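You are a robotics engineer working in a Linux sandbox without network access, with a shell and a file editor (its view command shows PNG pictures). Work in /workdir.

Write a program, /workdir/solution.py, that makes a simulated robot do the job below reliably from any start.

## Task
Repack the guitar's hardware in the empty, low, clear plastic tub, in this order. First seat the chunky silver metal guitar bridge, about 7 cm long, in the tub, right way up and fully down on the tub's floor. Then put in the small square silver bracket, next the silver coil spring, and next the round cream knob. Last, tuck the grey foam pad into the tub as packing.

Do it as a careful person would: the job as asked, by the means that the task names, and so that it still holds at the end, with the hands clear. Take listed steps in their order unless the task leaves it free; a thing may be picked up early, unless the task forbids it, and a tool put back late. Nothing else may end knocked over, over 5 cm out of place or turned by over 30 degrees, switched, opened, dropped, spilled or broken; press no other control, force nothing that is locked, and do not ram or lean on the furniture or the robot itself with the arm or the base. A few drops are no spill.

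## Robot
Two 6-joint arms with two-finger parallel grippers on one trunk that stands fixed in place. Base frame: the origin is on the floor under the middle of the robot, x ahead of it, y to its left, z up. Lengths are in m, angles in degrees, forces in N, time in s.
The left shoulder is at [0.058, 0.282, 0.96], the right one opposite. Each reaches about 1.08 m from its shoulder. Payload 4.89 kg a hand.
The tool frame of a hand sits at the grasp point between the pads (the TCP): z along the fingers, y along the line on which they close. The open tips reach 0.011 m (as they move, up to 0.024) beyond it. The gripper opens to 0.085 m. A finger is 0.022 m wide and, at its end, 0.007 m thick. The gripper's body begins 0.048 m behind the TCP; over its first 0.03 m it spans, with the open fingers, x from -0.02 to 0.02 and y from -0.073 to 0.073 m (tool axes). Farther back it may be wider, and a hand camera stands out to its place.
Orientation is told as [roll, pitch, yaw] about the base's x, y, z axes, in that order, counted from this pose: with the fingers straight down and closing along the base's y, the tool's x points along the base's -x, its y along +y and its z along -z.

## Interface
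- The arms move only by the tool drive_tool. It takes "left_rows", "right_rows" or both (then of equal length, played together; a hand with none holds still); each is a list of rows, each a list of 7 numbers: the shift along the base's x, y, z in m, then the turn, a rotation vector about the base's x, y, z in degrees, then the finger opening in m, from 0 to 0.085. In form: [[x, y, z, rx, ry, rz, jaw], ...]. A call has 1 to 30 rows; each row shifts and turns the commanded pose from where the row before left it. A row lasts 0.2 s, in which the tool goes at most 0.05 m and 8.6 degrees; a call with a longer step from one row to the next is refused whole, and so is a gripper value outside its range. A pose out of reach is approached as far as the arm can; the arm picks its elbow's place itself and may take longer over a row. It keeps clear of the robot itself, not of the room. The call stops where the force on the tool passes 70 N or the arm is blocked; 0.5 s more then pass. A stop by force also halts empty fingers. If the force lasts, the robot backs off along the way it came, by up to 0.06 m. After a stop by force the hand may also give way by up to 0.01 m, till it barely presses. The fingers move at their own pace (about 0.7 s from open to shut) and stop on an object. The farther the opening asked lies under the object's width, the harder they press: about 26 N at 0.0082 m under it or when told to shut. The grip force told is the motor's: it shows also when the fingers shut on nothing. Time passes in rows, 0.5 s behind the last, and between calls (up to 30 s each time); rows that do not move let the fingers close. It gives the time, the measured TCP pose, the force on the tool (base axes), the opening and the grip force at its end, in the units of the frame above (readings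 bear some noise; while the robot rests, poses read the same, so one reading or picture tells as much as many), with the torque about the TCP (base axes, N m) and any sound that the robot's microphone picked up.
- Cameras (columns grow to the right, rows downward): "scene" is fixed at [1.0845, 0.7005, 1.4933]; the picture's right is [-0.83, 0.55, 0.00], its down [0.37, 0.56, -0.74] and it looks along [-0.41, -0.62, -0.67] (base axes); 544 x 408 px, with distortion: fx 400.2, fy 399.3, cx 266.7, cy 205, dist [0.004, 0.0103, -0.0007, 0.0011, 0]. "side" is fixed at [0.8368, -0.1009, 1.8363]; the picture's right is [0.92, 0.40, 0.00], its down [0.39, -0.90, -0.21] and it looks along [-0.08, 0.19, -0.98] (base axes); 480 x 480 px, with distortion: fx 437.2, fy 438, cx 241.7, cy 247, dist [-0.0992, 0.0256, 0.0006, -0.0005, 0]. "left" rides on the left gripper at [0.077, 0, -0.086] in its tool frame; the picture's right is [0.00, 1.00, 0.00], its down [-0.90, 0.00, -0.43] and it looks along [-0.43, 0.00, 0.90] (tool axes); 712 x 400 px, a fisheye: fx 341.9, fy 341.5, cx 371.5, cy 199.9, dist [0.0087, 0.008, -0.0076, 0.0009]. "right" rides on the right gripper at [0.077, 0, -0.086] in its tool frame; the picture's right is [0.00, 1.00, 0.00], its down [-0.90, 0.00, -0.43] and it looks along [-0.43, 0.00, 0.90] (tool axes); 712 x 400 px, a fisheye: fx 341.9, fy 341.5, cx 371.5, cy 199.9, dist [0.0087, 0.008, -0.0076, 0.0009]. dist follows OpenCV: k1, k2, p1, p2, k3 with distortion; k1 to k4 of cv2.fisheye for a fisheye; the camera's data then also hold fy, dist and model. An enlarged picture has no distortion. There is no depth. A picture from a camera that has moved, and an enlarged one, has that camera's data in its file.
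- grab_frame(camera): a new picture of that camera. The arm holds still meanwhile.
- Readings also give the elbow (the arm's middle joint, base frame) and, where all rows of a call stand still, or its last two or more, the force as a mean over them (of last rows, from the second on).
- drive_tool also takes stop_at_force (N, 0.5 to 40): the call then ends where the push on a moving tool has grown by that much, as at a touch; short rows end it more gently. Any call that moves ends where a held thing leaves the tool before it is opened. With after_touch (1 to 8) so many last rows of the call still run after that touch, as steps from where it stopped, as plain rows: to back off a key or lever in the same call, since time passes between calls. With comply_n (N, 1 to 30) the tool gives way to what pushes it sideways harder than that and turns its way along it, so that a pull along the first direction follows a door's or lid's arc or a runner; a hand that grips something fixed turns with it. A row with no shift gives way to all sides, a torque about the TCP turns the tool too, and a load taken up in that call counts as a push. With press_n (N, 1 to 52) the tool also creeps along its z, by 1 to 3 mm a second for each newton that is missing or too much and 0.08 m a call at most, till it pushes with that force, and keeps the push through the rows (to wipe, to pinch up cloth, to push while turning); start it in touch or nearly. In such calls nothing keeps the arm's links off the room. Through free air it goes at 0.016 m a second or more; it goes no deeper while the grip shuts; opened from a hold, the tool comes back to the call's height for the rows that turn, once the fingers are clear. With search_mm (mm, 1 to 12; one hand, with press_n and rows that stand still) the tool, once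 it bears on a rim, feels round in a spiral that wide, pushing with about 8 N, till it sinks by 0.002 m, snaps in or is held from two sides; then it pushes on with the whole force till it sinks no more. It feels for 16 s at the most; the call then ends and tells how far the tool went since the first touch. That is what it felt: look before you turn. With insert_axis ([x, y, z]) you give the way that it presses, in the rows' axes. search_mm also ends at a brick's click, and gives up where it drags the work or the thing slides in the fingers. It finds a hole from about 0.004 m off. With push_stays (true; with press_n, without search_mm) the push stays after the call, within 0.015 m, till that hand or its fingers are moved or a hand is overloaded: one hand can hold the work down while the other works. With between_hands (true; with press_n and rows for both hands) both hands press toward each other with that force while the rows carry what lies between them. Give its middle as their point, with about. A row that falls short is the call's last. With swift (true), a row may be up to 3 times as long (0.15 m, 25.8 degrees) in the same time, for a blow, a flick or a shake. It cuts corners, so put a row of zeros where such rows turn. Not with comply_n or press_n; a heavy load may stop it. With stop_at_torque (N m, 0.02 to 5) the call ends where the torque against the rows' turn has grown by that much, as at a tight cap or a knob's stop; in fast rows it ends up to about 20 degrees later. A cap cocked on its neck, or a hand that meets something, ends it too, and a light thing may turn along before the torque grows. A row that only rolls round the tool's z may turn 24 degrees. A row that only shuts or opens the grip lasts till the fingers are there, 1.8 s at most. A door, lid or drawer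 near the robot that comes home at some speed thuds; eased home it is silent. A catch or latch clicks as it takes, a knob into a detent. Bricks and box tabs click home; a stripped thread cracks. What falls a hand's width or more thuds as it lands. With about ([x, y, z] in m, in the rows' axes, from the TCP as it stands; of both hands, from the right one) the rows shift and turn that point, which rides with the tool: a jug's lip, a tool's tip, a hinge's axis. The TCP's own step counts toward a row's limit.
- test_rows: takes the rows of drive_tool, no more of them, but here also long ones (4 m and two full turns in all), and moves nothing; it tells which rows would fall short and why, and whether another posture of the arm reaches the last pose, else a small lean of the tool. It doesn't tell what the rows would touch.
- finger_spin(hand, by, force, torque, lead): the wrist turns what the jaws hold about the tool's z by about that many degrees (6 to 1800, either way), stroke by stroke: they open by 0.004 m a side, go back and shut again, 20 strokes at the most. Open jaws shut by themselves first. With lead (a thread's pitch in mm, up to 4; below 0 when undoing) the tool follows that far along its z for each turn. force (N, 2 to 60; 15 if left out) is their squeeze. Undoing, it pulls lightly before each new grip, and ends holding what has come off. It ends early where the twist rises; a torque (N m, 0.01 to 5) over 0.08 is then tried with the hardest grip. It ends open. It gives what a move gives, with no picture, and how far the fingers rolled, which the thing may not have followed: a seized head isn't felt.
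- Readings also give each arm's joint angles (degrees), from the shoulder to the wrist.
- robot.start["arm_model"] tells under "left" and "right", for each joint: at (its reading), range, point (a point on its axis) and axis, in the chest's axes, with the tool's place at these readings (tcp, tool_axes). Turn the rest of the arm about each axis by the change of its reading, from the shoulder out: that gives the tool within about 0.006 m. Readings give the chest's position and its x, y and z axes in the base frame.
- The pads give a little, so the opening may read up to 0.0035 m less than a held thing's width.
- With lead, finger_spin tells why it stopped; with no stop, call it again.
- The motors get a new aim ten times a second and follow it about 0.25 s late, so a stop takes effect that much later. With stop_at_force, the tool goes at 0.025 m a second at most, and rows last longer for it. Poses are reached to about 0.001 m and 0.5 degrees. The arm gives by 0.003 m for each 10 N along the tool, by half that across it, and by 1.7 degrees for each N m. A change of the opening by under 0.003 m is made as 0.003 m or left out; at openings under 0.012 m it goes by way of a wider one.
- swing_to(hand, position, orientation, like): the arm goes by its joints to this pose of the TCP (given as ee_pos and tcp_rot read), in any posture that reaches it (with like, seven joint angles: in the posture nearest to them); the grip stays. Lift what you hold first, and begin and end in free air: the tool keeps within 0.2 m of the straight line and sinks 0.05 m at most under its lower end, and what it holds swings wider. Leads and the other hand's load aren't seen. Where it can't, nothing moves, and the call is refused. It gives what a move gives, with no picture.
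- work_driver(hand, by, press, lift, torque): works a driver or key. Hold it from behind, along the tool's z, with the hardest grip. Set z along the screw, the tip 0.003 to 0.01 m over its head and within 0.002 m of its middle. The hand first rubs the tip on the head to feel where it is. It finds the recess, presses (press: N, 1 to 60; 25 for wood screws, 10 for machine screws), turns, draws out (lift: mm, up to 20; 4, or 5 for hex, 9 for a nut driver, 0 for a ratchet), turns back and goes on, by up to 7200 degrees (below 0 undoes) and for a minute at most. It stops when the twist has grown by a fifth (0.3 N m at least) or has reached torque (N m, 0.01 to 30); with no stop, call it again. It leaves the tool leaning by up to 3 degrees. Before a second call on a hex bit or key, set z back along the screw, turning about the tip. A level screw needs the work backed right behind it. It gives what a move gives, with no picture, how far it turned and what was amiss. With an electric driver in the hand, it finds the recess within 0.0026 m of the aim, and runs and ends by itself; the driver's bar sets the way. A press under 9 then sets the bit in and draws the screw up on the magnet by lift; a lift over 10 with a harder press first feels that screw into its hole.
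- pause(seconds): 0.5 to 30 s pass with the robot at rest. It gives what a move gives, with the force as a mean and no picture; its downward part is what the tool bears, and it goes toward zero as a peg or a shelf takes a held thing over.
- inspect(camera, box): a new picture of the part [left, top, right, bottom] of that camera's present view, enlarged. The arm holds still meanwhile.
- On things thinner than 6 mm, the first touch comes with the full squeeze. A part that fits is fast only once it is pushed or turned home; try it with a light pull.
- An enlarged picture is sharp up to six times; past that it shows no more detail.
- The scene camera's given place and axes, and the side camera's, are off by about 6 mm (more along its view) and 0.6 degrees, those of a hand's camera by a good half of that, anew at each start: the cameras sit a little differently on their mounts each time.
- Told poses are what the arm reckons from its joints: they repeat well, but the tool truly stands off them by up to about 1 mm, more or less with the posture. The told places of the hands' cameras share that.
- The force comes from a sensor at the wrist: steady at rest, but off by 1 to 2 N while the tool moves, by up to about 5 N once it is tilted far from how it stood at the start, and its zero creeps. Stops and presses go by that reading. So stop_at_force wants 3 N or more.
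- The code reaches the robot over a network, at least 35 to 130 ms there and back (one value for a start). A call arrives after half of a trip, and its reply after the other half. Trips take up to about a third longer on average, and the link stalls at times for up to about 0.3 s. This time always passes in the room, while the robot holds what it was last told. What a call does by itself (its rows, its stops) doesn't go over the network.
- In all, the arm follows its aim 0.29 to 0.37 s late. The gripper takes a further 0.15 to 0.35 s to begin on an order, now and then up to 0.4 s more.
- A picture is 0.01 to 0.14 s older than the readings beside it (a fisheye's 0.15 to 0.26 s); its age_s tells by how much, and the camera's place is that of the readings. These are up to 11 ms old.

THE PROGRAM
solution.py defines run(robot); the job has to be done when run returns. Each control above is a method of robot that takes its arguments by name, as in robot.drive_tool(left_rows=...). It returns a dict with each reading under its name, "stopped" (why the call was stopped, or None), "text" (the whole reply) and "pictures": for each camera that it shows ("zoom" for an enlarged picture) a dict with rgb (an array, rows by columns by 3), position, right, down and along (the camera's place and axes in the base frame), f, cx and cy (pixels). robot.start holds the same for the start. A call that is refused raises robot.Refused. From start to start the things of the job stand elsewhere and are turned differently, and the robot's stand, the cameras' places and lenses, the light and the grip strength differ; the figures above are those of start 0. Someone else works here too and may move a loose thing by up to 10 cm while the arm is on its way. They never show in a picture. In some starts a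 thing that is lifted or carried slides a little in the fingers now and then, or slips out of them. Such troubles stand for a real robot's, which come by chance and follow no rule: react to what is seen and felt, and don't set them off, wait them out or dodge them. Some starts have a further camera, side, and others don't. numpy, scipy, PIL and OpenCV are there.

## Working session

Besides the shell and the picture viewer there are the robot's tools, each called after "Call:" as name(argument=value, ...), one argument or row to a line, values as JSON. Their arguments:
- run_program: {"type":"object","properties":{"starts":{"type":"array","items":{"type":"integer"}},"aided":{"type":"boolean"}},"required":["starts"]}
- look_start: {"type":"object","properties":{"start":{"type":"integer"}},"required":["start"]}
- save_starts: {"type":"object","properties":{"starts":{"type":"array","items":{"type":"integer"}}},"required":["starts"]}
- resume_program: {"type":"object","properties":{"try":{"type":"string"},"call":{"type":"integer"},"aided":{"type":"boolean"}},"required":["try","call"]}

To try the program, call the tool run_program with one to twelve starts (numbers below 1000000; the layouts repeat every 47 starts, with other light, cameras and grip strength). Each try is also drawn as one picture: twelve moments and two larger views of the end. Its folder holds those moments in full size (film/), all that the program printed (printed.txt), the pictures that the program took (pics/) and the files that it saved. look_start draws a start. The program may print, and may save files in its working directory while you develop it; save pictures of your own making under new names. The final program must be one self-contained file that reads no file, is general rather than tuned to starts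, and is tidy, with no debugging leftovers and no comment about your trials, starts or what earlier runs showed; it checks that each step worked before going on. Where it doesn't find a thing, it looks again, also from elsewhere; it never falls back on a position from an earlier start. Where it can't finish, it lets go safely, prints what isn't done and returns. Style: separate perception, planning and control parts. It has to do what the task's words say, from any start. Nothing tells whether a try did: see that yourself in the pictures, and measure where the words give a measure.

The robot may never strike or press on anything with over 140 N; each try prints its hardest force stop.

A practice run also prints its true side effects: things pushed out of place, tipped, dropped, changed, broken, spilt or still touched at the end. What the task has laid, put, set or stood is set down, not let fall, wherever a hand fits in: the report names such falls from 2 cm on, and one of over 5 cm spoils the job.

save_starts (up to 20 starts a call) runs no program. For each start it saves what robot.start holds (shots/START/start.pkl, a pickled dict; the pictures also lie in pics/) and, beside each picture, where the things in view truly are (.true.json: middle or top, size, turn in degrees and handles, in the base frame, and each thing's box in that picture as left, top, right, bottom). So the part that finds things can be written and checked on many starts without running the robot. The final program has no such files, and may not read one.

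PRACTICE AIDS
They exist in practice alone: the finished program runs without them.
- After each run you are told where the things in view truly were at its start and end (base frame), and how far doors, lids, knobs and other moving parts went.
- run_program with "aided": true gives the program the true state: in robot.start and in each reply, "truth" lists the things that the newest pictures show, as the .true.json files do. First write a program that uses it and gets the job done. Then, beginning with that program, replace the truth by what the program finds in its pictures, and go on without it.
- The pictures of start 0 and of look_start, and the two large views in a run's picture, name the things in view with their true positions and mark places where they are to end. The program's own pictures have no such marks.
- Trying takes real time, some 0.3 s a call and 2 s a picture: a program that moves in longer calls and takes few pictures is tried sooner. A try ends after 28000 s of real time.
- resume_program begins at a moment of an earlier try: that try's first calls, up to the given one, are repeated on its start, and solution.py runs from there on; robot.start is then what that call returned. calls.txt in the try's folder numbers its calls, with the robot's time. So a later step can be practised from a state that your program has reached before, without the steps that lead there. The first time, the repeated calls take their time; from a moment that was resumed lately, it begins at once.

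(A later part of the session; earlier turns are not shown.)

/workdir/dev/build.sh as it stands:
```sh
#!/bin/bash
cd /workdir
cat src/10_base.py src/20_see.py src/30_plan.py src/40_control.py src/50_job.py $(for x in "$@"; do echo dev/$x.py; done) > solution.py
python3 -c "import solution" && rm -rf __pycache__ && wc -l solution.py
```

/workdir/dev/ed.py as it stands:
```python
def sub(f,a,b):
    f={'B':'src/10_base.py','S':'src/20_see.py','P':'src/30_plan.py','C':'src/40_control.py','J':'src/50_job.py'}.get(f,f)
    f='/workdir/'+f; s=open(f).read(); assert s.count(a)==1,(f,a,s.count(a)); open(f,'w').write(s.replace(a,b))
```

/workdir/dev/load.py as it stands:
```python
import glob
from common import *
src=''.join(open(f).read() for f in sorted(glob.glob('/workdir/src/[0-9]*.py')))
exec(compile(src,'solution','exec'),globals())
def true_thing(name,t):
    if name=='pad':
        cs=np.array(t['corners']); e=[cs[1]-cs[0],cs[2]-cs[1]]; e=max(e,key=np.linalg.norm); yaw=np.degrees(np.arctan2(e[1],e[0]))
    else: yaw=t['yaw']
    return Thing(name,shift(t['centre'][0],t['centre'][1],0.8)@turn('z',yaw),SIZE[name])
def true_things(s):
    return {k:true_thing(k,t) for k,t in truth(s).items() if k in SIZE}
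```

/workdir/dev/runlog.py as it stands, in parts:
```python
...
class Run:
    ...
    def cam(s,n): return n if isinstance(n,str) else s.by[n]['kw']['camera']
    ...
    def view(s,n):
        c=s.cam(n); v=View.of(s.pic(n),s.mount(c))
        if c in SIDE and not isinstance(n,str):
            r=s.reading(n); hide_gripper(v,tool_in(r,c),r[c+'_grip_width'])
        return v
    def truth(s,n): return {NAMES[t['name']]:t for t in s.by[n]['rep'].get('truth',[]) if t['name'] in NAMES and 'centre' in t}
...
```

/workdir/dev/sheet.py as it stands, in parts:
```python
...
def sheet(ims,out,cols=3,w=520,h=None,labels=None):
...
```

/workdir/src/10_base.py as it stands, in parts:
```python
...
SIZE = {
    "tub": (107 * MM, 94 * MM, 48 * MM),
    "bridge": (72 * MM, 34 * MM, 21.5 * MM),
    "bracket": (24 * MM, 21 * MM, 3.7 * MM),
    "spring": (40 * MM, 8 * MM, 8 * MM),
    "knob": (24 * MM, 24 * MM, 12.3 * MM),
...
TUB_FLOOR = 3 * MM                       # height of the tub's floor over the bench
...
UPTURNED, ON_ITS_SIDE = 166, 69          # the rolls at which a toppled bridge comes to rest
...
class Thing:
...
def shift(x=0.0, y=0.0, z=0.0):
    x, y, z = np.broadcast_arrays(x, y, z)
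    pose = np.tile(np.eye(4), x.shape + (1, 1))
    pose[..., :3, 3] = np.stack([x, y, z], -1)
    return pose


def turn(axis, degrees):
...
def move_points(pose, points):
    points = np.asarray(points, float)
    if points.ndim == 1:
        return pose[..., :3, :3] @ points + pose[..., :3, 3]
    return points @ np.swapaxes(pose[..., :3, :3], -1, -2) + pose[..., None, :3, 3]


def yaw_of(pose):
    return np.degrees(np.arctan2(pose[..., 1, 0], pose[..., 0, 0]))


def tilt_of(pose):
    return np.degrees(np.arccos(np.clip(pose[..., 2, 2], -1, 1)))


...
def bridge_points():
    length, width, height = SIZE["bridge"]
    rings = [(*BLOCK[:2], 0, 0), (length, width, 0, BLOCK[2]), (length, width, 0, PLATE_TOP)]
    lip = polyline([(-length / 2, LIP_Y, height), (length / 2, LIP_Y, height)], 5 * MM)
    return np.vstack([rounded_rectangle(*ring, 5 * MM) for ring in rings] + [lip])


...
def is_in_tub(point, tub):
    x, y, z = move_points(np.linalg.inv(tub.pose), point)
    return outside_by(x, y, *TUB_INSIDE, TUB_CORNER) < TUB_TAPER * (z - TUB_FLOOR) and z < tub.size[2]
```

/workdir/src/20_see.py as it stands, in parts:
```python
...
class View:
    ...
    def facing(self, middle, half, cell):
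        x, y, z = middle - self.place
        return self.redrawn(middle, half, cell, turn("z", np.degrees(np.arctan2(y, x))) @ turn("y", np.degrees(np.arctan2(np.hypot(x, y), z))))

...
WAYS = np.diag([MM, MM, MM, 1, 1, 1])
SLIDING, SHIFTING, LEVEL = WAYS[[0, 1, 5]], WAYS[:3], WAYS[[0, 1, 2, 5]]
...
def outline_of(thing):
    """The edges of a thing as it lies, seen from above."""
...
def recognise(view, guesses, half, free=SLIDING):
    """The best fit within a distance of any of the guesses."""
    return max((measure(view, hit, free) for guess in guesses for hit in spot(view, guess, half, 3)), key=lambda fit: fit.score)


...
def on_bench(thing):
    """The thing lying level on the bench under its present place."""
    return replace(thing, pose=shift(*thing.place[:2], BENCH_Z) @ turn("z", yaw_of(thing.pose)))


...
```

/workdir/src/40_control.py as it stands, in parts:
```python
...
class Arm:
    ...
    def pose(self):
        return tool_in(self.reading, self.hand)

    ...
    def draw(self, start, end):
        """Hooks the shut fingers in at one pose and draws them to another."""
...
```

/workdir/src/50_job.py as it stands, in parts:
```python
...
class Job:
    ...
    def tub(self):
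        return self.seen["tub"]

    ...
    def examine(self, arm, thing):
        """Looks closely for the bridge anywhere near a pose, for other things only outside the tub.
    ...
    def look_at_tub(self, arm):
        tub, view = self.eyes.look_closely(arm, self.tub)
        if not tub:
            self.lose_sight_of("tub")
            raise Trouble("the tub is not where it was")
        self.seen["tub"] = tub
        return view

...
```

```bash
cd /workdir/dev; python3 slips.py 008 | cut -c1-130
```

```text
Traceback (most recent call last):
  File "/workdir/dev/slips.py", line 7, in <module>
    log={e['n']:e for e in pickle.load(open(f,'rb'))}
         ~^^^^^
KeyError: 'n'
```

```bash
cd /workdir/dev; python3 slips.py 011 | cut -c1-130; grep -l "slipped" ../runs/00*/printed.txt ../runs/010*/*.txt 2>/dev/null | wc -l; ls -d ../runs/01[1238]* | wc -l
```

```text
011_start1 pad calls 1 dt 2.4 up 55 along 1 to tub 362 from 361  8
011_start27 bridge calls 1 dt 1.8 up 57 along 0 to tub 153 from 153 stopped in row 8 ( 8
011_start27 bridge calls 2 dt 3.8 up 57 along 52 to tub 163 from 215 stopped in row 5 ( 15
011_start5 bridge calls 1 dt 1.4 up 51 along 0 to tub 171 from 171 stopped in row 5 ( 8
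011_start9 bridge calls 1 dt 1.6 up 55 along 0 to tub 203 from 203 stopped in row 6 ( 8
011_start9 bridge calls 1 dt 1.6 up 56 along 0 to tub 204 from 204 stopped in row 6 ( 8
012_start51 bracket calls 1 dt 1.5 up 48 along 0 to tub 241 from 240 stopped in row 5 ( 8
012_start53 bracket calls 2 dt 5.3 up 58 along 126 to tub 67 from 190 stopped in row 12  22
012_start53 bracket calls 2 dt 4.3 up 57 along 93 to tub 27 from 103 stopped in row 7 ( 11
012_start63 bracket calls 1 dt 0.9 up 21 along 0 to tub 177 from 177 stopped in row 3 ( 8
012_start63 bracket calls 2 dt 4.6 up 55 along 146 to tub 27 from 173 stopped in row 10  11
013_start70 bracket calls 1 dt 1.2 up 33 along 1 to tub 90 from 90 stopped in row 4 ( 8
013_start70 bracket calls 2 dt 5.4 up 57 along 59 to tub 38 from 94 stopped in row 12  19
013_start71 bridge calls 1 dt 2.0 up 55 along 0 to tub 76 from 76 stopped in row 6 ( 8
013_start72 bridge calls 1 dt 1.6 up 55 along 0 to tub 94 from 94 stopped in row 7 ( 8
013_start72 bracket calls 1 dt 1.6 up 56 along 0 to tub 89 from 88 stopped in row 7 ( 8
013_start78 bridge calls 2 dt 5.0 up 58 along 142 to tub 232 from 90 stopped in row 11  18
015_start69 bridge calls 2 dt 5.3 up 56 along 120 to tub 207 from 87 stopped in row 13  14
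015_start69 bridge calls 2 dt 4.5 up 60 along 69 to tub 115 from 184 stopped in row 7 ( 19
016_start69 bracket calls 2 dt 5.2 up 57 along 153 to tub 10 from 146 stopped in row 11  15
017_start80 bridge calls 8 dt 21.5 up 27 along 163 to tub 139 from 190 stopped in row 7 ( 18
017_start80 bracket calls 2 dt 5.2 up 57 along 72 to tub 29 from 85 stopped in row 11  16
017_start81 bridge calls 1 dt 1.5 up 57 along 0 to tub 240 from 240 stopped in row 6 ( 8
017_start86 bridge calls 2 dt 5.0 up 72 along 201 to tub 199 from 143 stopped in row 9 ( 24
017_start86 bracket calls 1 dt 1.5 up 45 along 0 to tub 88 from 88 stopped in row 5 ( 8
1
44
```

```bash
cd /workdir; grep -HE "^  (look_closely|bridge_in_tub|_search) -> \(?bridge" runs/01*/trace.txt | awk '{for(i=1;i<=NF;i++) if($i ~ /^s0\./){s=substr($i,2)+0; if(s<0.83) print}}' | grep -v "017_start\(79\|83\)" | sed 's/runs.//; s/.trace.txt: / /' | cut -c1-150; grep -HE "^  bridge_in_tub -> None" runs/01[0-48]*/trace.txt | sort | uniq -c | head -20
```

```text
010_start11  bridge_in_tub -> bridge[ 948.2 -154.1  803.8] y-45 t2.0 s0.78 [err [-0.9  1.3 -0.4] yaw -0.6 @23]
011_start38  bridge_in_tub -> bridge[952.2  11.6 804.7] y154 t2.1 s0.74 [err [-2.2  0.8  0.4] yaw -0.6 @38]
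013_start71  _search -> bridge[861.1  -1.9 800. ] y15 t0.0 s0.68 [err [-3.9 -6.9  3.8] yaw 0.5 @55]
013_start72  look_closely -> (bridge[993.7 -71.5 800. ] y173 t0.0 s0.70 [err [ 2.7  0.5 -0.2] yaw 0.3 @26], .)
013_start72  look_closely -> (bridge[939.8  -6.  800. ] y-174 t0.0 s0.67 [err [ 1.8  0.  -0.2] yaw -0.4 @67], .)
015_start69  look_closely -> (bridge[926.4   4.9 800. ] y170 t0.0 s0.81 [err [ 0.4 -1.1  3.8] yaw -0.0 @17], .)
015_start69  look_closely -> (bridge[845.2 -83.6 800. ] y-158 t0.0 s0.80 [err [ 0.2 -0.6  3.8] yaw -0.0 @26], .)
015_start69  look_closely -> (bridge[845.5 -84.1 800. ] y-158 t0.0 s0.78 [err [ 0.5 -1.1  3.8] yaw -0.0 @29], .)
015_start69  look_closely -> (bridge[840.2  43.9 800. ] y-60 t0.0 s0.81 [err [ 0.2 -0.1  3.8] yaw -0.1 @40], .)
015_start69  look_closely -> (bridge[841.9  42.2 800. ] y-60 t0.0 s0.82 [err [ 1.9 -1.8  3.8] yaw -0.3 @45], .)
015_start69  _search -> bridge[847.6 166.5 800. ] y87 t0.0 s0.66 [err [-3.4  0.5 -5.2] yaw 0.1 @87]
016_start69  bridge_in_tub -> bridge[980.1  74.5 805. ] y-19 t1.4 s0.81 [err [-1.1  0.7  0.7] yaw 0.6 @31]
017_start81  look_closely -> (bridge[855.7  16.2 800. ] y-30 ROLL69 t0.0 s0.82 [err [-0.3  0.2 -5.2] yaw 0.1 @22], .)
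017_start81  _search -> bridge[1000.7  -55.4  800. ] y79 ROLL69 t0.0 s0.66 [err [-39.3  -9.4 -17.2] yaw -67.9 @71]
017_start82  look_closely -> (bridge[823.9 106.1 800. ] y149 ROLL-69 t0.0 s0.68 [err [-1.1  0.1 -5.2] yaw -1.6 @21], .)
017_start82  bridge_in_tub -> bridge[1026.9 -168.9  804.6] y159 t0.4 s0.79 [err [-1.   0.1  0.3] yaw -0.6 @65]
017_start85  _search -> bridge[927.   27.1 800. ] y-116 ROLL-69 t0.0 s0.61 [err [  12.  -123.9   -5.2] yaw 79.1 @41]
017_start85  look_closely -> (bridge[927.4  35.1 800. ] y-116 ROLL-69 t0.0 s0.67 [err [  12.4 -115.9   -5.2] yaw 79.5 @44], .)
018_start104  _search -> bridge[ 792.3 -242.4  800. ] y139 t0.0 s0.74 [err [-12.7  -4.4  -0.2] yaw 1.2 @2]
018_start106  _search -> bridge[ 750.4 -312.1  800. ] y-75 t0.0 s0.77 [err [ 0.4  1.9 -0.2] yaw -0.1 @2]
018_start111  _search -> bridge[ 834.5 -214.6  800. ] y-151 t0.0 s0.81 [err [-1.5 -2.6 -0.2] yaw -0.2 @2]
018_start113  _search -> bridge[ 726.7 -185.   800. ] y8 t0.0 s0.81 [err [-11.3   2.   -0.2] yaw -0.6 @2]
      1 runs/013_start69/trace.txt:  bridge_in_tub -> None
      4 runs/013_start71/trace.txt:  bridge_in_tub -> None
      4 runs/013_start72/trace.txt:  bridge_in_tub -> None
      3 runs/013_start73/trace.txt:  bridge_in_tub -> None
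      2 runs/013_start75/trace.txt:  bridge_in_tub -> None
      3 runs/013_start77/trace.txt:  bridge_in_tub -> None
      3 runs/013_start78/trace.txt:  bridge_in_tub -> None
      1 runs/018_start105/trace.txt:  bridge_in_tub -> None
```

```bash
cd /workdir/dev; python3 - <<'E'
from ed import sub
sub('S','''    """Whether the top is just a shade bluer than the bench round it, as the foam is."""''','''    """Whether the top is a little brighter and just a shade bluer than the bench round it, as the foam is."""''')
sub('S','''    red, green, blue = np.subtract(*(np.median(colour - colour.mean(1, keepdims=True), 0) for colour in colours))
    return -0.01 < blue - red < 0.18 and abs(green) < 0.035
''','''    red, green, blue = np.subtract(*(np.median(colour, 0) for colour in colours))
    return green < 0.85 and -0.01 < blue - red < 0.18 and abs(green - (red + blue) / 2) < 0.05
''')
sub('S','''        thing.score /= 2
    return thing
''','''        thing.score /= 2
    elif abs(thing.roll) == ON_ITS_SIDE:  # plain outlines, which other things half fit too
        thing.score *= 0.85
    return thing
''')
sub('J','''        if is_in_tub(pick.thing.middle, self.tub):
''','''        if name == "bridge" and is_in_tub(pick.thing.middle, self.tub):
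''')
E
cat > t15.py <<'E'
from runlog import *
import time
R=Run('017_start81'); T=R.truth(71); tub=true_thing('tub',{**T['tub'],'yaw':T['tub']['yaw']}); print(T['bridge'],T['tub'])
ims=[]
for n in (60,65,71,73,79,93,98):
    v=R.view(n); tb=recognise(v,[tub],0.025,LEVEL)
    res=[]
    for p,r in product((0,-15,15,-30,30),(0,-20,20)):
        P=turn('y',p)@turn('x',r); P=shift(z=-move_points(P,bridge_points())[:,2].min())@P
        g=Thing('bridge',on_bench(tb).pose@shift(z=TUB_FLOOR)@P,SIZE['bridge'])
        f=recognise(v,[g],0.03,WAYS); res.append((f.score,p,r,f))
    res.sort(key=lambda x:-x[0]); f=res[0][3]
    print(n,R.cam(n),'tub %.2f'%tb.score,[(round(float(s),2),p,r) for s,p,r,_ in res[:5]],(f.middle-T['bridge']['centre'])*1e3,'tilt %.0f yaw %.0f'%(tilt_of(f.pose),yaw_of(f.pose)))
    ims.append(draw(v.facing(tub.middle,0.07,0.0005),outline_of(f),f.pose,k=375,pad=60))
sheet(ims,'/workdir/view/a.png',4,375,None,[str(i) for i in range(len(ims))])
E
time python3 t15.py
```

```text
{'name': 'guitar bridge', 'centre': [1.04, -0.046, 0.828], 'size': [0.072, 0.034, 0.022], 'yaw': 147.0, 'tilt': 24, 'foot_top_z': [0.802, 0.853]} {'name': 'clear hardware tub', 'centre': [1.039, -0.064, 0.824], 'size': [0.102, 0.088, 0.048], 'yaw': 78.0, 'tilt': 0, 'foot_top_z': [0.8, 0.848]}
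60 right tub 0.86 [(0.71, -30, 0), (0.62, 30, -20), (0.61, 30, 0), (0.56, 30, 20), (0.55, 0, 20)] [-0.96 -0.57 -0.1 ] tilt 24 yaw 147
65 right tub 0.89 [(0.63, 0, -20), (0.6, 30, 0), (0.59, 15, -20), (0.58, -15, 20), (0.58, 30, -20)] [  8.25   5.45 -13.16] tilt 24 yaw -39
71 side tub 0.84 [(0.89, -30, 20), (0.85, -30, -20), (0.84, -15, 0), (0.83, -15, 20), (0.62, -30, 0)] [-14.22   1.25   8.3 ] tilt 25 yaw 146
73 right tub 0.81 [(0.65, 15, 20), (0.64, -15, 20), (0.62, 0, 20), (0.56, 30, -20), (0.55, 15, -20)] [-32.77 -19.51  -3.98] tilt 26 yaw 66
79 scene tub 0.84 [(0.93, -15, 20), (0.93, -30, 20), (0.93, -30, 0), (0.93, 0, 20), (0.72, -15, 0)] [-2.87  5.28  4.11] tilt 25 yaw 148
93 right tub 0.00 [(0.0, 0, 0), (0.0, 0, -20), (0.0, 0, 20), (0.0, -15, 0), (0.0, -15, -20)] [-165.93  145.4   -14.25] tilt 0 yaw 168
98 right tub 0.89 [(0.7, 30, -20), (0.6, 0, 20), (0.58, -30, 0), (0.56, -30, -20), (0.55, -30, 20)] [-29.85 -45.34   3.89] tilt 35 yaw 51
real	1m15.897s
user	1m11.021s
sys	0m0.320s
```

View /workdir/view/a.png

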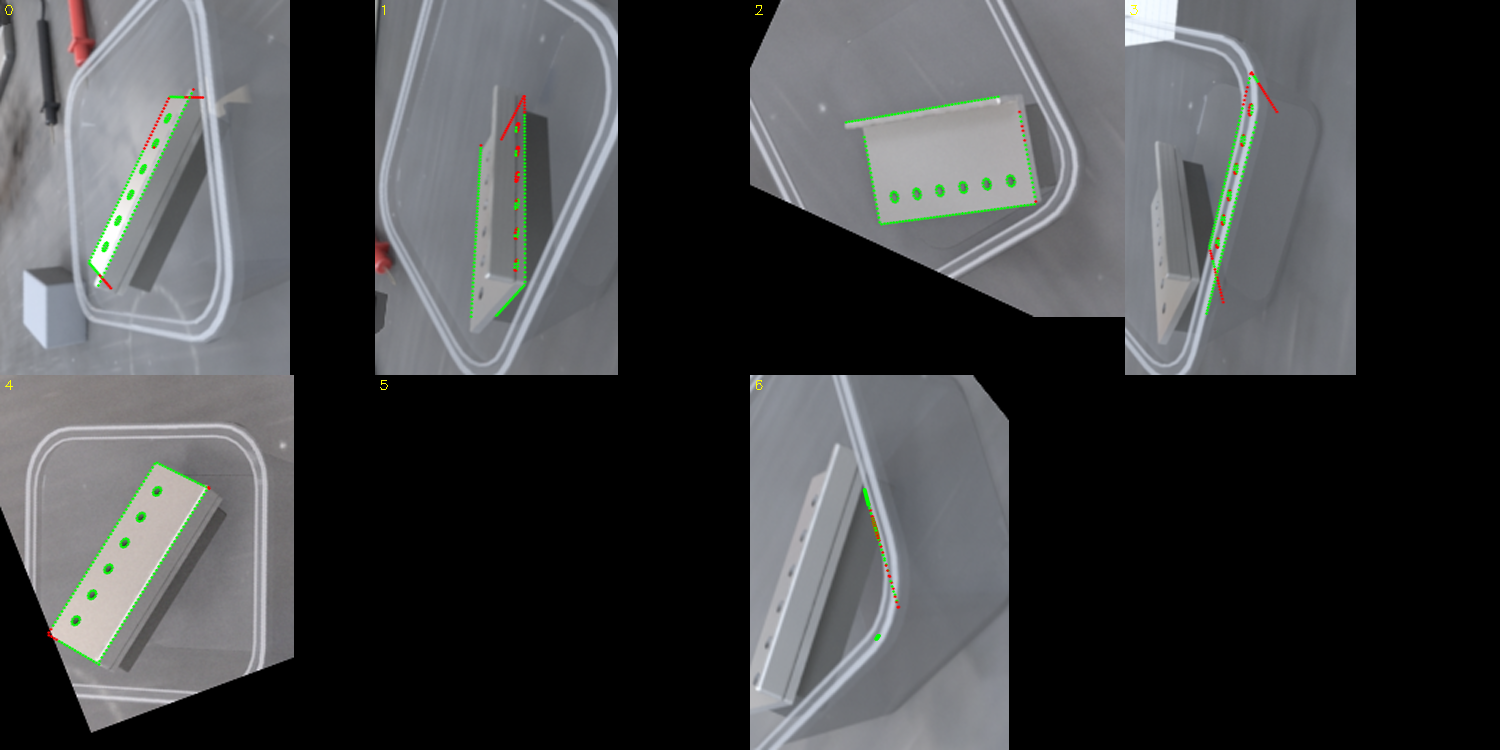

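```bash
cd /workdir/dev; python3 - <<'E'
from ed import sub
sub('J','''        found = np.linalg.norm(arm.pose[:3, 3] - thing.place) < 0.15 and self.examine(arm, thing)
''','''        if name == "pad" and may_be_inside and not fell:  # what was laid in can be felt there
            self.look_at_tub(arm)
            found = False
        else:
            found = np.linalg.norm(arm.pose[:3, 3] - thing.place) < 0.15 and self.examine(arm, thing)
''')
E
cd ..; dev/build.sh spy
```

```text
1597 solution.py
```

Call:
run_program(
  starts=[115,116,117,118,119,120,121,122,123,124,125,126],
  aided=true,
)

```text
start 115: the program ran to its end; ended at 307 s after 141 calls; force stops 0; side effects: none; picture: runs/019_start115/film.png
truly, at the start (base frame, m): guitar bridge middle [0.838, -0.074, 0.811], turned 176.0 degrees; clear hardware tub top [0.85, 0.047, 0.803], turned 115.0 degrees; jack bracket middle [0.84, -0.172, 0.802], turned -141.0 degrees; clear hardware tub middle [0.85, 0.047, 0.824], turned 111.0 degrees; tremolo spring middle [1.002, -0.002, 0.804], turned -76.0 degrees; control knob middle [0.896, 0.37, 0.806], turned 90.0 degrees; grey foam cleaning pad middle [0.806, 0.454, 0.814]
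truly, at the end (base frame, m): guitar bridge middle [0.823, 0.037, 0.815], turned 111.0 degrees; clear hardware tub top [0.823, 0.037, 0.803], turned 115.0 degrees; jack bracket middle [0.827, 0.05, 0.818], turned -158.0 degrees; clear hardware tub middle [0.823, 0.037, 0.824], turned 111.0 degrees; tremolo spring middle [0.841, 0.043, 0.823], turned -69.0 degrees; control knob middle [0.896, 0.37, 0.806], turned 90.0 degrees; grey foam cleaning pad middle [0.806, 0.454, 0.814]
truly, parts that move: third tuning peg turns from 0 (shut) to 360 (open) degrees: 0 at the start, 0 to 0 on the way, 0 at the end; second tuning peg turns from 0 (shut) to 360 (open) degrees: 0 at the start, 0 to 0 on the way, 0 at the end; first tuning peg turns from 0 (shut) to 360 (open) degrees: 0 at the start, 0 to 0 on the way, 0 at the end; sixth tuning peg turns from 0 (shut) to 360 (open) degrees: -0 at the start, -0 to -0 on the way, -0 at the end; third string post turns from 0 (shut) to 360 (open) degrees: 0 at the start, 0 to 0 on the way, 0 at the end; sixth string post turns from 0 (shut) to 360 (open) degrees: -0 at the start, -0 to -0 on the way, -0 at the end; second string post turns from 0 (shut) to 360 (open) degrees: 0 at the start, 0 to 0 on the way, 0 at the end; first string post turns from 0 (shut) to 360 (open) degrees: 0 at the start, 0 to 0 on the way, 0 at the end
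bridge: bridge slipped out x3 | spring: spring is not where it was | Stopped, as spring is nowhere to be seen. Not pack real 692 sim 307

start 116: the program ran to its end; ended at 228 s after 101 calls; force stops 0; side effects: none; picture: runs/019_start116/film.png
truly, at the start (base frame, m): guitar bridge middle [0.846, -0.076, 0.811], turned 131.0 degrees; clear hardware tub top [0.967, 0.017, 0.803], turned -2.0 degrees; jack bracket middle [0.921, 0.208, 0.802], turned 47.0 degrees; clear hardware tub middle [0.967, 0.017, 0.824], turned -6.0 degrees; tremolo spring middle [0.828, 0.409, 0.804], turned -147.0 degrees; control knob middle [0.825, 0.351, 0.806], turned -151.0 degrees; grey foam cleaning pad middle [0.98, 0.14, 0.814]
truly, at the end (base frame, m): guitar bridge middle [0.966, 0.013, 0.815], turned 178.0 degrees; clear hardware tub top [0.967, 0.017, 0.803], turned -2.0 degrees; jack bracket middle [0.939, 0.02, 0.818], turned -3.0 degrees; clear hardware tub middle [0.967, 0.017, 0.824], turned -6.0 degrees; tremolo spring middle [0.967, 0.038, 0.808], turned 173.0 degrees; control knob middle [0.937, 0.017, 0.826], turned -151.0 degrees; grey foam cleaning pad middle [0.98, 0.019, 0.832]
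truly, parts that move: third tuning peg turns from 0 (shut) to 360 (open) degrees: 0 at the start, 0 to 0 on the way, 0 at the end; second tuning peg turns from 0 (shut) to 360 (open) degrees: 0 at the start, 0 to 0 on the way, 0 at the end; first tuning peg turns from 0 (shut) to 360 (open) degrees: 0 at the start, 0 to 0 on the way, 0 at the end; sixth tuning peg turns from 0 (shut) to 360 (open) degrees: -0 at the start, -0 to -0 on the way, -0 at the end; fifth tuning peg turns from 0 (shut) to 360 (open) degrees: -0 at the start, -0 to -0 on the way, -0 at the end; fourth tuning peg turns from 0 (shut) to 360 (open) degrees: -0 at the start, -0 to -0 on the way, -0 at the end; second string post turns from 0 (shut) to 360 (open) degrees: 0 at the start, 0 to 0 on the way, 0 at the end; first string post turns from 0 (shut) to 360 (open) degrees: 0 at the start, 0 to 0 on the way, 0 at the end
All five things are in tub. real 617 sim 228

start 117: the program ran to its end; ended at 243 s after 113 calls; force stops 0; side effects: none; picture: runs/019_start117/film.png
truly, at the start (base frame, m): guitar bridge middle [0.854, -0.12, 0.811], turned 56.0 degrees; clear hardware tub top [0.73, -0.025, 0.803], turned -43.0 degrees; jack bracket middle [0.707, -0.236, 0.802], turned -5.0 degrees; clear hardware tub middle [0.73, -0.025, 0.824], turned -47.0 degrees; tremolo spring middle [0.72, 0.228, 0.804], turned -75.0 degrees; control knob middle [0.739, 0.301, 0.806], turned -123.0 degrees; grey foam cleaning pad middle [0.734, 0.393, 0.814]; nine volt battery middle [0.815, -0.271, 0.808], turned -90.0 degrees
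truly, at the end (base frame, m): guitar bridge middle [0.731, -0.023, 0.815], turned -50.0 degrees; clear hardware tub top [0.73, -0.025, 0.803], turned -42.0 degrees; jack bracket middle [0.711, -0.003, 0.818], turned -49.0 degrees; clear hardware tub middle [0.73, -0.025, 0.824], turned -46.0 degrees; tremolo spring middle [0.714, -0.04, 0.808], turned -47.0 degrees; control knob middle [0.709, -0.002, 0.826], turned -171.0 degrees; grey foam cleaning pad middle [0.736, -0.037, 0.832]; nine volt battery middle [0.815, -0.271, 0.808], turned -90.0 degrees
truly, parts that move: third tuning peg turns from 0 (shut) to 360 (open) degrees: 0 at the start, 0 to 0 on the way, 0 at the end; second tuning peg turns from 0 (shut) to 360 (open) degrees: 0 at the start, 0 to 0 on the way, 0 at the end; first tuning peg turns from 0 (shut) to 360 (open) degrees: 0 at the start, 0 to 0 on the way, 0 at the end; third string post turns from 0 (shut) to 360 (open) degrees: 0 at the start, 0 to 0 on the way, 0 at the end; second string post turns from 0 (shut) to 360 (open) degrees: 0 at the start, 0 to 0 on the way, 0 at the end; first string post turns from 0 (shut) to 360 (open) degrees: 0 at the start, 0 to 0 on the way, 0 at the end; sixth string post turns from 0 (shut) to 360 (open) degrees: -0 at the start, -0 to -0 on the way, -0 at the end; fifth string post turns from 0 (shut) to 360 (open) degrees: -0 at the start, -0 to -0 on the way, -0 at the end
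All five things are in tub. real 657 sim 243

start 118: the program ran to its end; ended at 233 s after 105 calls; force stops 0; side effects: none; picture: runs/019_start118/film.png
truly, at the start (base frame, m): guitar bridge middle [0.892, -0.128, 0.811], turned -112.0 degrees; clear hardware tub top [0.858, 0.056, 0.803], turned 141.0 degrees; jack bracket middle [0.903, -0.261, 0.802], turned 81.0 degrees; clear hardware tub middle [0.858, 0.056, 0.824], turned 137.0 degrees; tremolo spring middle [0.96, 0.242, 0.804], turned -167.0 degrees; control knob middle [0.785, -0.106, 0.806], turned -2.0 degrees; grey foam cleaning pad middle [0.795, 0.416, 0.814]
truly, at the end (base frame, m): guitar bridge middle [0.857, 0.056, 0.815], turned 153.0 degrees; clear hardware tub top [0.858, 0.056, 0.803], turned 141.0 degrees; jack bracket middle [0.834, 0.073, 0.819], turned 60.0 degrees; clear hardware tub middle [0.858, 0.056, 0.824], turned 137.0 degrees; tremolo spring middle [0.857, 0.083, 0.808], turned 151.0 degrees; control knob middle [0.833, 0.075, 0.827], turned -12.0 degrees; grey foam cleaning pad middle [0.871, 0.056, 0.832]; nine volt battery middle [0.865, -0.287, 0.808], turned -90.0 degrees
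truly, parts that move: third tuning peg turns from 0 (shut) to 360 (open) degrees: 0 at the start, 0 to 0 on the way, 0 at the end; third string post turns from 0 (shut) to 360 (open) degrees: 0 at the start, 0 to 0 on the way, 0 at the end; second tuning peg turns from 0 (shut) to 360 (open) degrees: 0 at the start, 0 to 0 on the way, 0 at the end; first tuning peg turns from 0 (shut) to 360 (open) degrees: 0 at the start, 0 to 0 on the way, 0 at the end; sixth string post turns from 0 (shut) to 360 (open) degrees: -0 at the start, -0 to -0 on the way, -0 at the end; fifth string post turns from 0 (shut) to 360 (open) degrees: -0 at the start, -0 to -0 on the way, -0 at the end; ink pad lid turns from 0 (shut) to 115 (open) degrees: -0 at the start, -0 to -0 on the way, -0 at the end; second string post turns from 0 (shut) to 360 (open) degrees: 0 at the start, 0 to 0 on the way, 0 at the end
All five things are in tub. real 598 sim 233

start 119: the program ran to its end; ended at 246 s after 104 calls; force stops 0; side effects: none; picture: runs/019_start119/film.png
truly, at the start (base frame, m): guitar bridge middle [0.827, -0.167, 0.811], turned 100.0 degrees; clear hardware tub top [0.941, 0.015, 0.803], turned 21.0 degrees; jack bracket middle [0.891, -0.238, 0.802], turned 74.0 degrees; clear hardware tub middle [0.941, 0.015, 0.824], turned 17.0 degrees; tremolo spring middle [0.793, -0.06, 0.804], turned -111.0 degrees; control knob middle [0.764, 0.314, 0.806], turned -31.0 degrees; grey foam cleaning pad middle [0.764, 0.228, 0.814]
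truly, at the end (base frame, m): guitar bridge middle [0.94, 0.014, 0.815], turned -163.0 degrees; clear hardware tub top [0.94, 0.015, 0.803], turned 20.0 degrees; jack bracket middle [0.911, 0.012, 0.818], turned 17.0 degrees; clear hardware tub middle [0.94, 0.015, 0.824], turned 16.0 degrees; tremolo spring middle [0.933, 0.041, 0.808], turned -163.0 degrees; control knob middle [0.908, 0.008, 0.825], turned -16.0 degrees; grey foam cleaning pad middle [0.951, 0.024, 0.832]
truly, parts that move: control plate volume knob turns from 0 (shut) to 300 (open) degrees: 0 at the start, 0 to 0 on the way, 0 at the end; third tuning peg turns from 0 (shut) to 360 (open) degrees: 0 at the start, 0 to 0 on the way, 0 at the end; third string post turns from 0 (shut) to 360 (open) degrees: 0 at the start, 0 to 0 on the way, 0 at the end; second tuning peg turns from 0 (shut) to 360 (open) degrees: 0 at the start, 0 to 0 on the way, 0 at the end; second string post turns from 0 (shut) to 360 (open) degrees: 0 at the start, 0 to 0 on the way, 0 at the end; sixth string post turns from 0 (shut) to 360 (open) degrees: -0 at the start, -0 to -0 on the way, -0 at the end; first tuning peg turns from 0 (shut) to 360 (open) degrees: 0 at the start, 0 to 0 on the way, 0 at the end; fifth tuning peg turns from 0 (shut) to 360 (open) degrees: -0 at the start, -0 to -0 on the way, -0 at the end
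All five things are in tub. real 674 sim 246

start 120: the program ran to its end; ended at 244 s after 100 calls; force stops 0; side effects: none; picture: runs/019_start120/film.png
truly, at the start (base frame, m): guitar bridge middle [0.938, -0.197, 0.811], turned -6.0 degrees; clear hardware tub top [0.876, -0.018, 0.803], turned 151.0 degrees; jack bracket middle [0.777, -0.131, 0.802], turned 50.0 degrees; clear hardware tub middle [0.876, -0.018, 0.824], turned 147.0 degrees; tremolo spring middle [0.865, 0.139, 0.804], turned 165.0 degrees; control knob middle [0.9, 0.213, 0.806], turned -46.0 degrees; grey foam cleaning pad middle [0.792, 0.175, 0.814]; nine volt battery middle [0.865, -0.247, 0.808], turned -90.0 degrees
truly, at the end (base frame, m): guitar bridge middle [0.877, -0.015, 0.815], turned -32.0 degrees; clear hardware tub top [0.876, -0.018, 0.803], turned 151.0 degrees; jack bracket middle [0.9, -0.034, 0.818], turned -33.0 degrees; clear hardware tub middle [0.876, -0.018, 0.824], turned 147.0 degrees; tremolo spring middle [0.866, -0.032, 0.808], turned 151.0 degrees; control knob middle [0.901, -0.038, 0.825], turned -78.0 degrees; grey foam cleaning pad middle [0.862, -0.015, 0.832]
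truly, parts that move: control plate tone knob turns from 0 (shut) to 300 (open) degrees: 0 at the start, 0 to 0 on the way, 0 at the end; third tuning peg turns from 0 (shut) to 360 (open) degrees: 0 at the start, 0 to 0 on the way, 0 at the end; second tuning peg turns from 0 (shut) to 360 (open) degrees: 0 at the start, 0 to 0 on the way, 0 at the end; first tuning peg turns from 0 (shut) to 360 (open) degrees: 0 at the start, 0 to 0 on the way, 0 at the end; third string post turns from 0 (shut) to 360 (open) degrees: 0 at the start, 0 to 0 on the way, 0 at the end; sixth string post turns from 0 (shut) to 360 (open) degrees: -0 at the start, -0 to -0 on the way, -0 at the end; sixth tuning peg turns from 0 (shut) to 360 (open) degrees: -0 at the start, -0 to -0 on the way, -0 at the end; fifth tuning peg turns from 0 (shut) to 360 (open) degrees: -0 at the start, -0 to -0 on the way, -0 at the end
All five things are in tub. real 637 sim 244

start 121: the program ran to its end; ended at 402 s after 187 calls; force stops 0; side effects: none; picture: runs/019_start121/film.png
truly, at the start (base frame, m): guitar bridge middle [0.982, -0.137, 0.811], turned 102.0 degrees; clear hardware tub top [0.902, -0.006, 0.803], turned 39.0 degrees; jack bracket middle [0.773, 0.005, 0.802], turned 176.0 degrees; clear hardware tub middle [0.902, -0.006, 0.824], turned 35.0 degrees; tremolo spring middle [0.89, 0.162, 0.804], turned -117.0 degrees; control knob middle [0.797, -0.059, 0.806], turned -149.0 degrees; grey foam cleaning pad middle [0.85, 0.327, 0.814]; nine volt battery middle [0.898, -0.252, 0.808], turned -90.0 degrees
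truly, at the end (base frame, m): guitar bridge middle [0.899, -0.005, 0.815], turned 32.0 degrees; clear hardware tub top [0.902, -0.006, 0.803], turned 39.0 degrees; jack bracket middle [0.88, -0.026, 0.818], turned -146.0 degrees; clear hardware tub middle [0.902, -0.006, 0.824], turned 35.0 degrees; tremolo spring middle [0.886, 0.017, 0.808], turned -147.0 degrees; control knob middle [0.877, -0.024, 0.826], turned -144.0 degrees; grey foam cleaning pad middle [0.915, -0.002, 0.832]
truly, parts that move: control plate tone knob turns from 0 (shut) to 300 (open) degrees: 0 at the start, 0 to 0 on the way, 0 at the end; control plate volume knob turns from 0 (shut) to 300 (open) degrees: 0 at the start, 0 to 0 on the way, 0 at the end; third tuning peg turns from 0 (shut) to 360 (open) degrees: 0 at the start, 0 to 0 on the way, 0 at the end; second tuning peg turns from 0 (shut) to 360 (open) degrees: 0 at the start, 0 to 0 on the way, 0 at the end; first tuning peg turns from 0 (shut) to 360 (open) degrees: 0 at the start, 0 to 0 on the way, 0 at the end; sixth tuning peg turns from 0 (shut) to 360 (open) degrees: -0 at the start, -0 to -0 on the way, -0 at the end; fifth tuning peg turns from 0 (shut) to 360 (open) degrees: -0 at the start, -0 to -0 on the way, -0 at the end
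bracket: bracket slipped out x2 | bracket: fingers missed bracket x3 | bracket: right hand fell short of its aim (None) | All five things are in tub. real 827 sim 402

start 122: the program ran to its end; ended at 299 s after 151 calls; force stops 0; side effects: none; picture: runs/019_start122/film.png
truly, at the start (base frame, m): guitar bridge middle [0.763, -0.081, 0.811], turned 55.0 degrees; clear hardware tub top [0.814, 0.09, 0.803], turned 132.0 degrees; jack bracket middle [0.747, -0.015, 0.802], turned 77.0 degrees; clear hardware tub middle [0.814, 0.09, 0.824], turned 128.0 degrees; tremolo spring middle [0.917, 0.179, 0.804], turned -93.0 degrees; control knob middle [0.854, 0.442, 0.806], turned 28.0 degrees; grey foam cleaning pad middle [0.749, 0.508, 0.814]; nine volt battery middle [0.815, -0.164, 0.808], turned -90.0 degrees
truly, at the end (base frame, m): guitar bridge middle [0.815, 0.092, 0.815], turned -56.0 degrees; clear hardware tub top [0.814, 0.09, 0.803], turned 132.0 degrees; jack bracket middle [0.796, 0.127, 0.816], turned -52.0 degrees; clear hardware tub middle [0.814, 0.09, 0.824], turned 128.0 degrees; tremolo spring middle [0.794, 0.075, 0.808], turned -51.0 degrees; control knob middle [0.796, 0.113, 0.823], turned -38.0 degrees; grey foam cleaning pad middle [0.818, 0.077, 0.832]
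truly, parts that move: third tuning peg turns from 0 (shut) to 360 (open) degrees: 0 at the start, 0 to 0 on the way, 0 at the end; third string post turns from 0 (shut) to 360 (open) degrees: 0 at the start, 0 to 0 on the way, 0 at the end; second tuning peg turns from 0 (shut) to 360 (open) degrees: 0 at the start, 0 to 0 on the way, 0 at the end; first tuning peg turns from 0 (shut) to 360 (open) degrees: 0 at the start, 0 to 0 on the way, 0 at the end; second string post turns from 0 (shut) to 360 (open) degrees: 0 at the start, 0 to 0 on the way, 0 at the end; first string post turns from 0 (shut) to 360 (open) degrees: 0 at the start, 0 to 0 on the way, 0 at the end; fourth tuning peg turns from 0 (shut) to 360 (open) degrees: -0 at the start, -0 to -0 on the way, -0 at the end; fifth tuning peg turns from 0 (shut) to 360 (open) degrees: -0 at the start, -0 to -0 on the way, -0 at the end
bridge: bridge slipped out | bracket: bracket slipped out | All five things are in tub. real 738 sim 299

start 123: the program ran to its end; ended at 235 s after 102 calls; force stops 0; side effects: none; picture: runs/019_start123/film.png
truly, at the start (base frame, m): guitar bridge middle [0.888, -0.17, 0.811], turned -60.0 degrees; clear hardware tub top [0.826, -0.049, 0.803], turned -18.0 degrees; jack bracket middle [0.924, -0.094, 0.802], turned -49.0 degrees; clear hardware tub middle [0.826, -0.049, 0.824], turned -22.0 degrees; tremolo spring middle [1.045, 0.037, 0.804], turned 79.0 degrees; control knob middle [0.977, 0.178, 0.806], turned 33.0 degrees; grey foam cleaning pad middle [0.847, 0.174, 0.814]
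truly, at the end (base frame, m): guitar bridge middle [0.825, -0.045, 0.815], turned -18.0 degrees; clear hardware tub top [0.825, -0.048, 0.803], turned -18.0 degrees; jack bracket middle [0.851, -0.059, 0.818], turned -20.0 degrees; clear hardware tub middle [0.825, -0.048, 0.824], turned -22.0 degrees; tremolo spring middle [0.816, -0.07, 0.808], turned -18.0 degrees; control knob middle [0.853, -0.063, 0.825], turned 11.0 degrees; grey foam cleaning pad middle [0.811, -0.048, 0.832]
truly, parts that move: third tuning peg turns from 0 (shut) to 360 (open) degrees: 0 at the start, 0 to 0 on the way, 0 at the end; third string post turns from 0 (shut) to 360 (open) degrees: 0 at the start, 0 to 0 on the way, 0 at the end; second tuning peg turns from 0 (shut) to 360 (open) degrees: 0 at the start, 0 to 0 on the way, 0 at the end; sixth string post turns from 0 (shut) to 360 (open) degrees: -0 at the start, -0 to -0 on the way, -0 at the end; second string post turns from 0 (shut) to 360 (open) degrees: 0 at the start, 0 to 0 on the way, 0 at the end; first tuning peg turns from 0 (shut) to 360 (open) degrees: 0 at the start, 0 to 0 on the way, 0 at the end; first string post turns from 0 (shut) to 360 (open) degrees: 0 at the start, 0 to 0 on the way, 0 at the end
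All five things are in tub. real 601 sim 235

start 124: the program ran to its end; ended at 235 s after 104 calls; force stops 0; side effects: none; picture: runs/019_start124/film.png
truly, at the start (base frame, m): guitar bridge middle [0.862, -0.177, 0.811], turned -81.0 degrees; clear hardware tub top [0.785, 0.069, 0.803], turned 6.0 degrees; jack bracket middle [0.749, -0.113, 0.802], turned 39.0 degrees; clear hardware tub middle [0.785, 0.069, 0.824], turned 2.0 degrees; tremolo spring middle [0.877, 0.03, 0.804], turned 129.0 degrees; control knob middle [0.895, 0.114, 0.806], turned 105.0 degrees; grey foam cleaning pad middle [0.938, 0.238, 0.814]
truly, at the end (base frame, m): guitar bridge middle [0.784, 0.071, 0.815], turned 7.0 degrees; clear hardware tub top [0.785, 0.068, 0.803], turned 7.0 degrees; jack bracket middle [0.812, 0.07, 0.818], turned 6.0 degrees; clear hardware tub middle [0.785, 0.068, 0.824], turned 3.0 degrees; tremolo spring middle [0.769, 0.061, 0.821], turned -178.0 degrees; control knob middle [0.815, 0.066, 0.825], turned 33.0 degrees; grey foam cleaning pad middle [0.77, 0.062, 0.839]; nine volt battery middle [0.865, -0.339, 0.808], turned -90.0 degrees
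truly, parts that move: ink pad lid turns from 0 (shut) to 115 (open) degrees: -0 at the start, -0 to -0 on the way, -0 at the end; third tuning peg turns from 0 (shut) to 360 (open) degrees: 0 at the start, 0 to 0 on the way, 0 at the end; second tuning peg turns from 0 (shut) to 360 (open) degrees: 0 at the start, 0 to 0 on the way, 0 at the end; first tuning peg turns from 0 (shut) to 360 (open) degrees: 0 at the start, 0 to 0 on the way, 0 at the end; third string post turns from 0 (shut) to 360 (open) degrees: 0 at the start, 0 to 0 on the way, 0 at the end; second string post turns from 0 (shut) to 360 (open) degrees: 0 at the start, 0 to 0 on the way, 0 at the end; fifth string post turns from 0 (shut) to 360 (open) degrees: -0 at the start, -0 to -0 on the way, -0 at the end; sixth tuning peg turns from 0 (shut) to 360 (open) degrees: -0 at the start, -0 to -0 on the way, -0 at the end
All five things are in tub. real 628 sim 236

start 125: the program ran to its end; ended at 306 s after 134 calls; force stops 0; side effects: none; picture: runs/019_start125/film.png
truly, at the start (base frame, m): guitar bridge middle [0.769, -0.195, 0.811], turned 177.0 degrees; clear hardware tub top [0.951, -0.133, 0.803], turned -99.0 degrees; jack bracket middle [0.782, -0.335, 0.802], turned 172.0 degrees; clear hardware tub middle [0.951, -0.133, 0.824], turned -103.0 degrees; tremolo spring middle [0.975, 0.14, 0.804], turned -61.0 degrees; control knob middle [0.793, 0.21, 0.806], turned -17.0 degrees; grey foam cleaning pad middle [0.86, 0.091, 0.814]; nine volt battery middle [0.865, -0.399, 0.808], turned -90.0 degrees
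truly, at the end (base frame, m): guitar bridge middle [0.953, -0.136, 0.815], turned -99.0 degrees; clear hardware tub top [0.951, -0.133, 0.803], turned -99.0 degrees; jack bracket middle [0.94, -0.161, 0.818], turned -103.0 degrees; clear hardware tub middle [0.951, -0.133, 0.824], turned -103.0 degrees; tremolo spring middle [0.926, -0.128, 0.808], turned 74.0 degrees; control knob middle [0.942, -0.164, 0.826], turned 15.0 degrees; grey foam cleaning pad middle [0.95, -0.12, 0.832]; nine volt battery middle [0.865, -0.399, 0.808], turned -90.0 degrees
truly, parts that move: third tuning peg turns from 0 (shut) to 360 (open) degrees: 0 at the start, 0 to 0 on the way, 0 at the end; ink pad lid turns from 0 (shut) to 115 (open) degrees: -0 at the start, -0 to -0 on the way, -0 at the end; control plate tone knob turns from 0 (shut) to 300 (open) degrees: 0 at the start, 0 to 0 on the way, 0 at the end; second tuning peg turns from 0 (shut) to 360 (open) degrees: 0 at the start, 0 to 0 on the way, 0 at the end; first tuning peg turns from 0 (shut) to 360 (open) degrees: 0 at the start, 0 to 0 on the way, 0 at the end; sixth string post turns from 0 (shut) to 360 (open) degrees: -0 at the start, -0 to -0 on the way, -0 at the end; fifth string post turns from 0 (shut) to 360 (open) degrees: -0 at the start, -0 to -0 on the way, -0 at the end; sixth tuning peg turns from 0 (shut) to 360 (open) degrees: -0 at the start, -0 to -0 on the way, -0 at the end
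knob: fingers missed knob | All five things are in tub. real 722 sim 306

start 126: the program ran to its end; ended at 256 s after 118 calls; force stops 0; side effects: none; picture: runs/019_start126/film.png
truly, at the start (base frame, m): guitar bridge middle [0.89, -0.15, 0.811], turned 64.0 degrees; clear hardware tub top [0.816, -0.017, 0.803], turned 70.0 degrees; jack bracket middle [0.946, -0.173, 0.802], turned 95.0 degrees; clear hardware tub middle [0.816, -0.017, 0.824], turned 66.0 degrees; tremolo spring middle [0.939, 0.065, 0.804], turned 14.0 degrees; control knob middle [0.891, 0.137, 0.806], turned -3.0 degrees; grey foam cleaning pad middle [0.885, 0.21, 0.814]; nine volt battery middle [0.865, -0.332, 0.808], turned -90.0 degrees
truly, at the end (base frame, m): guitar bridge middle [0.813, -0.017, 0.815], turned 62.0 degrees; clear hardware tub top [0.816, -0.017, 0.803], turned 70.0 degrees; jack bracket middle [0.803, -0.042, 0.819], turned 152.0 degrees; clear hardware tub middle [0.816, -0.017, 0.824], turned 66.0 degrees; tremolo spring middle [0.79, -0.005, 0.808], turned 66.0 degrees; control knob middle [0.802, -0.046, 0.827], turned 81.0 degrees; grey foam cleaning pad middle [0.824, -0.008, 0.832]; nine volt battery middle [0.865, -0.332, 0.808], turned -90.0 degrees
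truly, parts that move: third tuning peg turns from 0 (shut) to 360 (open) degrees: 0 at the start, 0 to 0 on the way, 0 at the end; second tuning peg turns from 0 (shut) to 360 (open) degrees: 0 at the start, 0 to 0 on the way, 0 at the end; first tuning peg turns from 0 (shut) to 360 (open) degrees: 0 at the start, 0 to 0 on the way, 0 at the end; third string post turns from 0 (shut) to 360 (open) degrees: 0 at the start, 0 to 0 on the way, 0 at the end; second string post turns from 0 (shut) to 360 (open) degrees: 0 at the start, 0 to 0 on the way, 0 at the end; sixth string post turns from 0 (shut) to 360 (open) degrees: -0 at the start, -0 to -0 on the way, -0 at the end; first string post turns from 0 (shut) to 360 (open) degrees: 0 at the start, 0 to 0 on the way, 0 at the end
knob: fingers missed knob | All five things are in tub. real 655 sim 256
```

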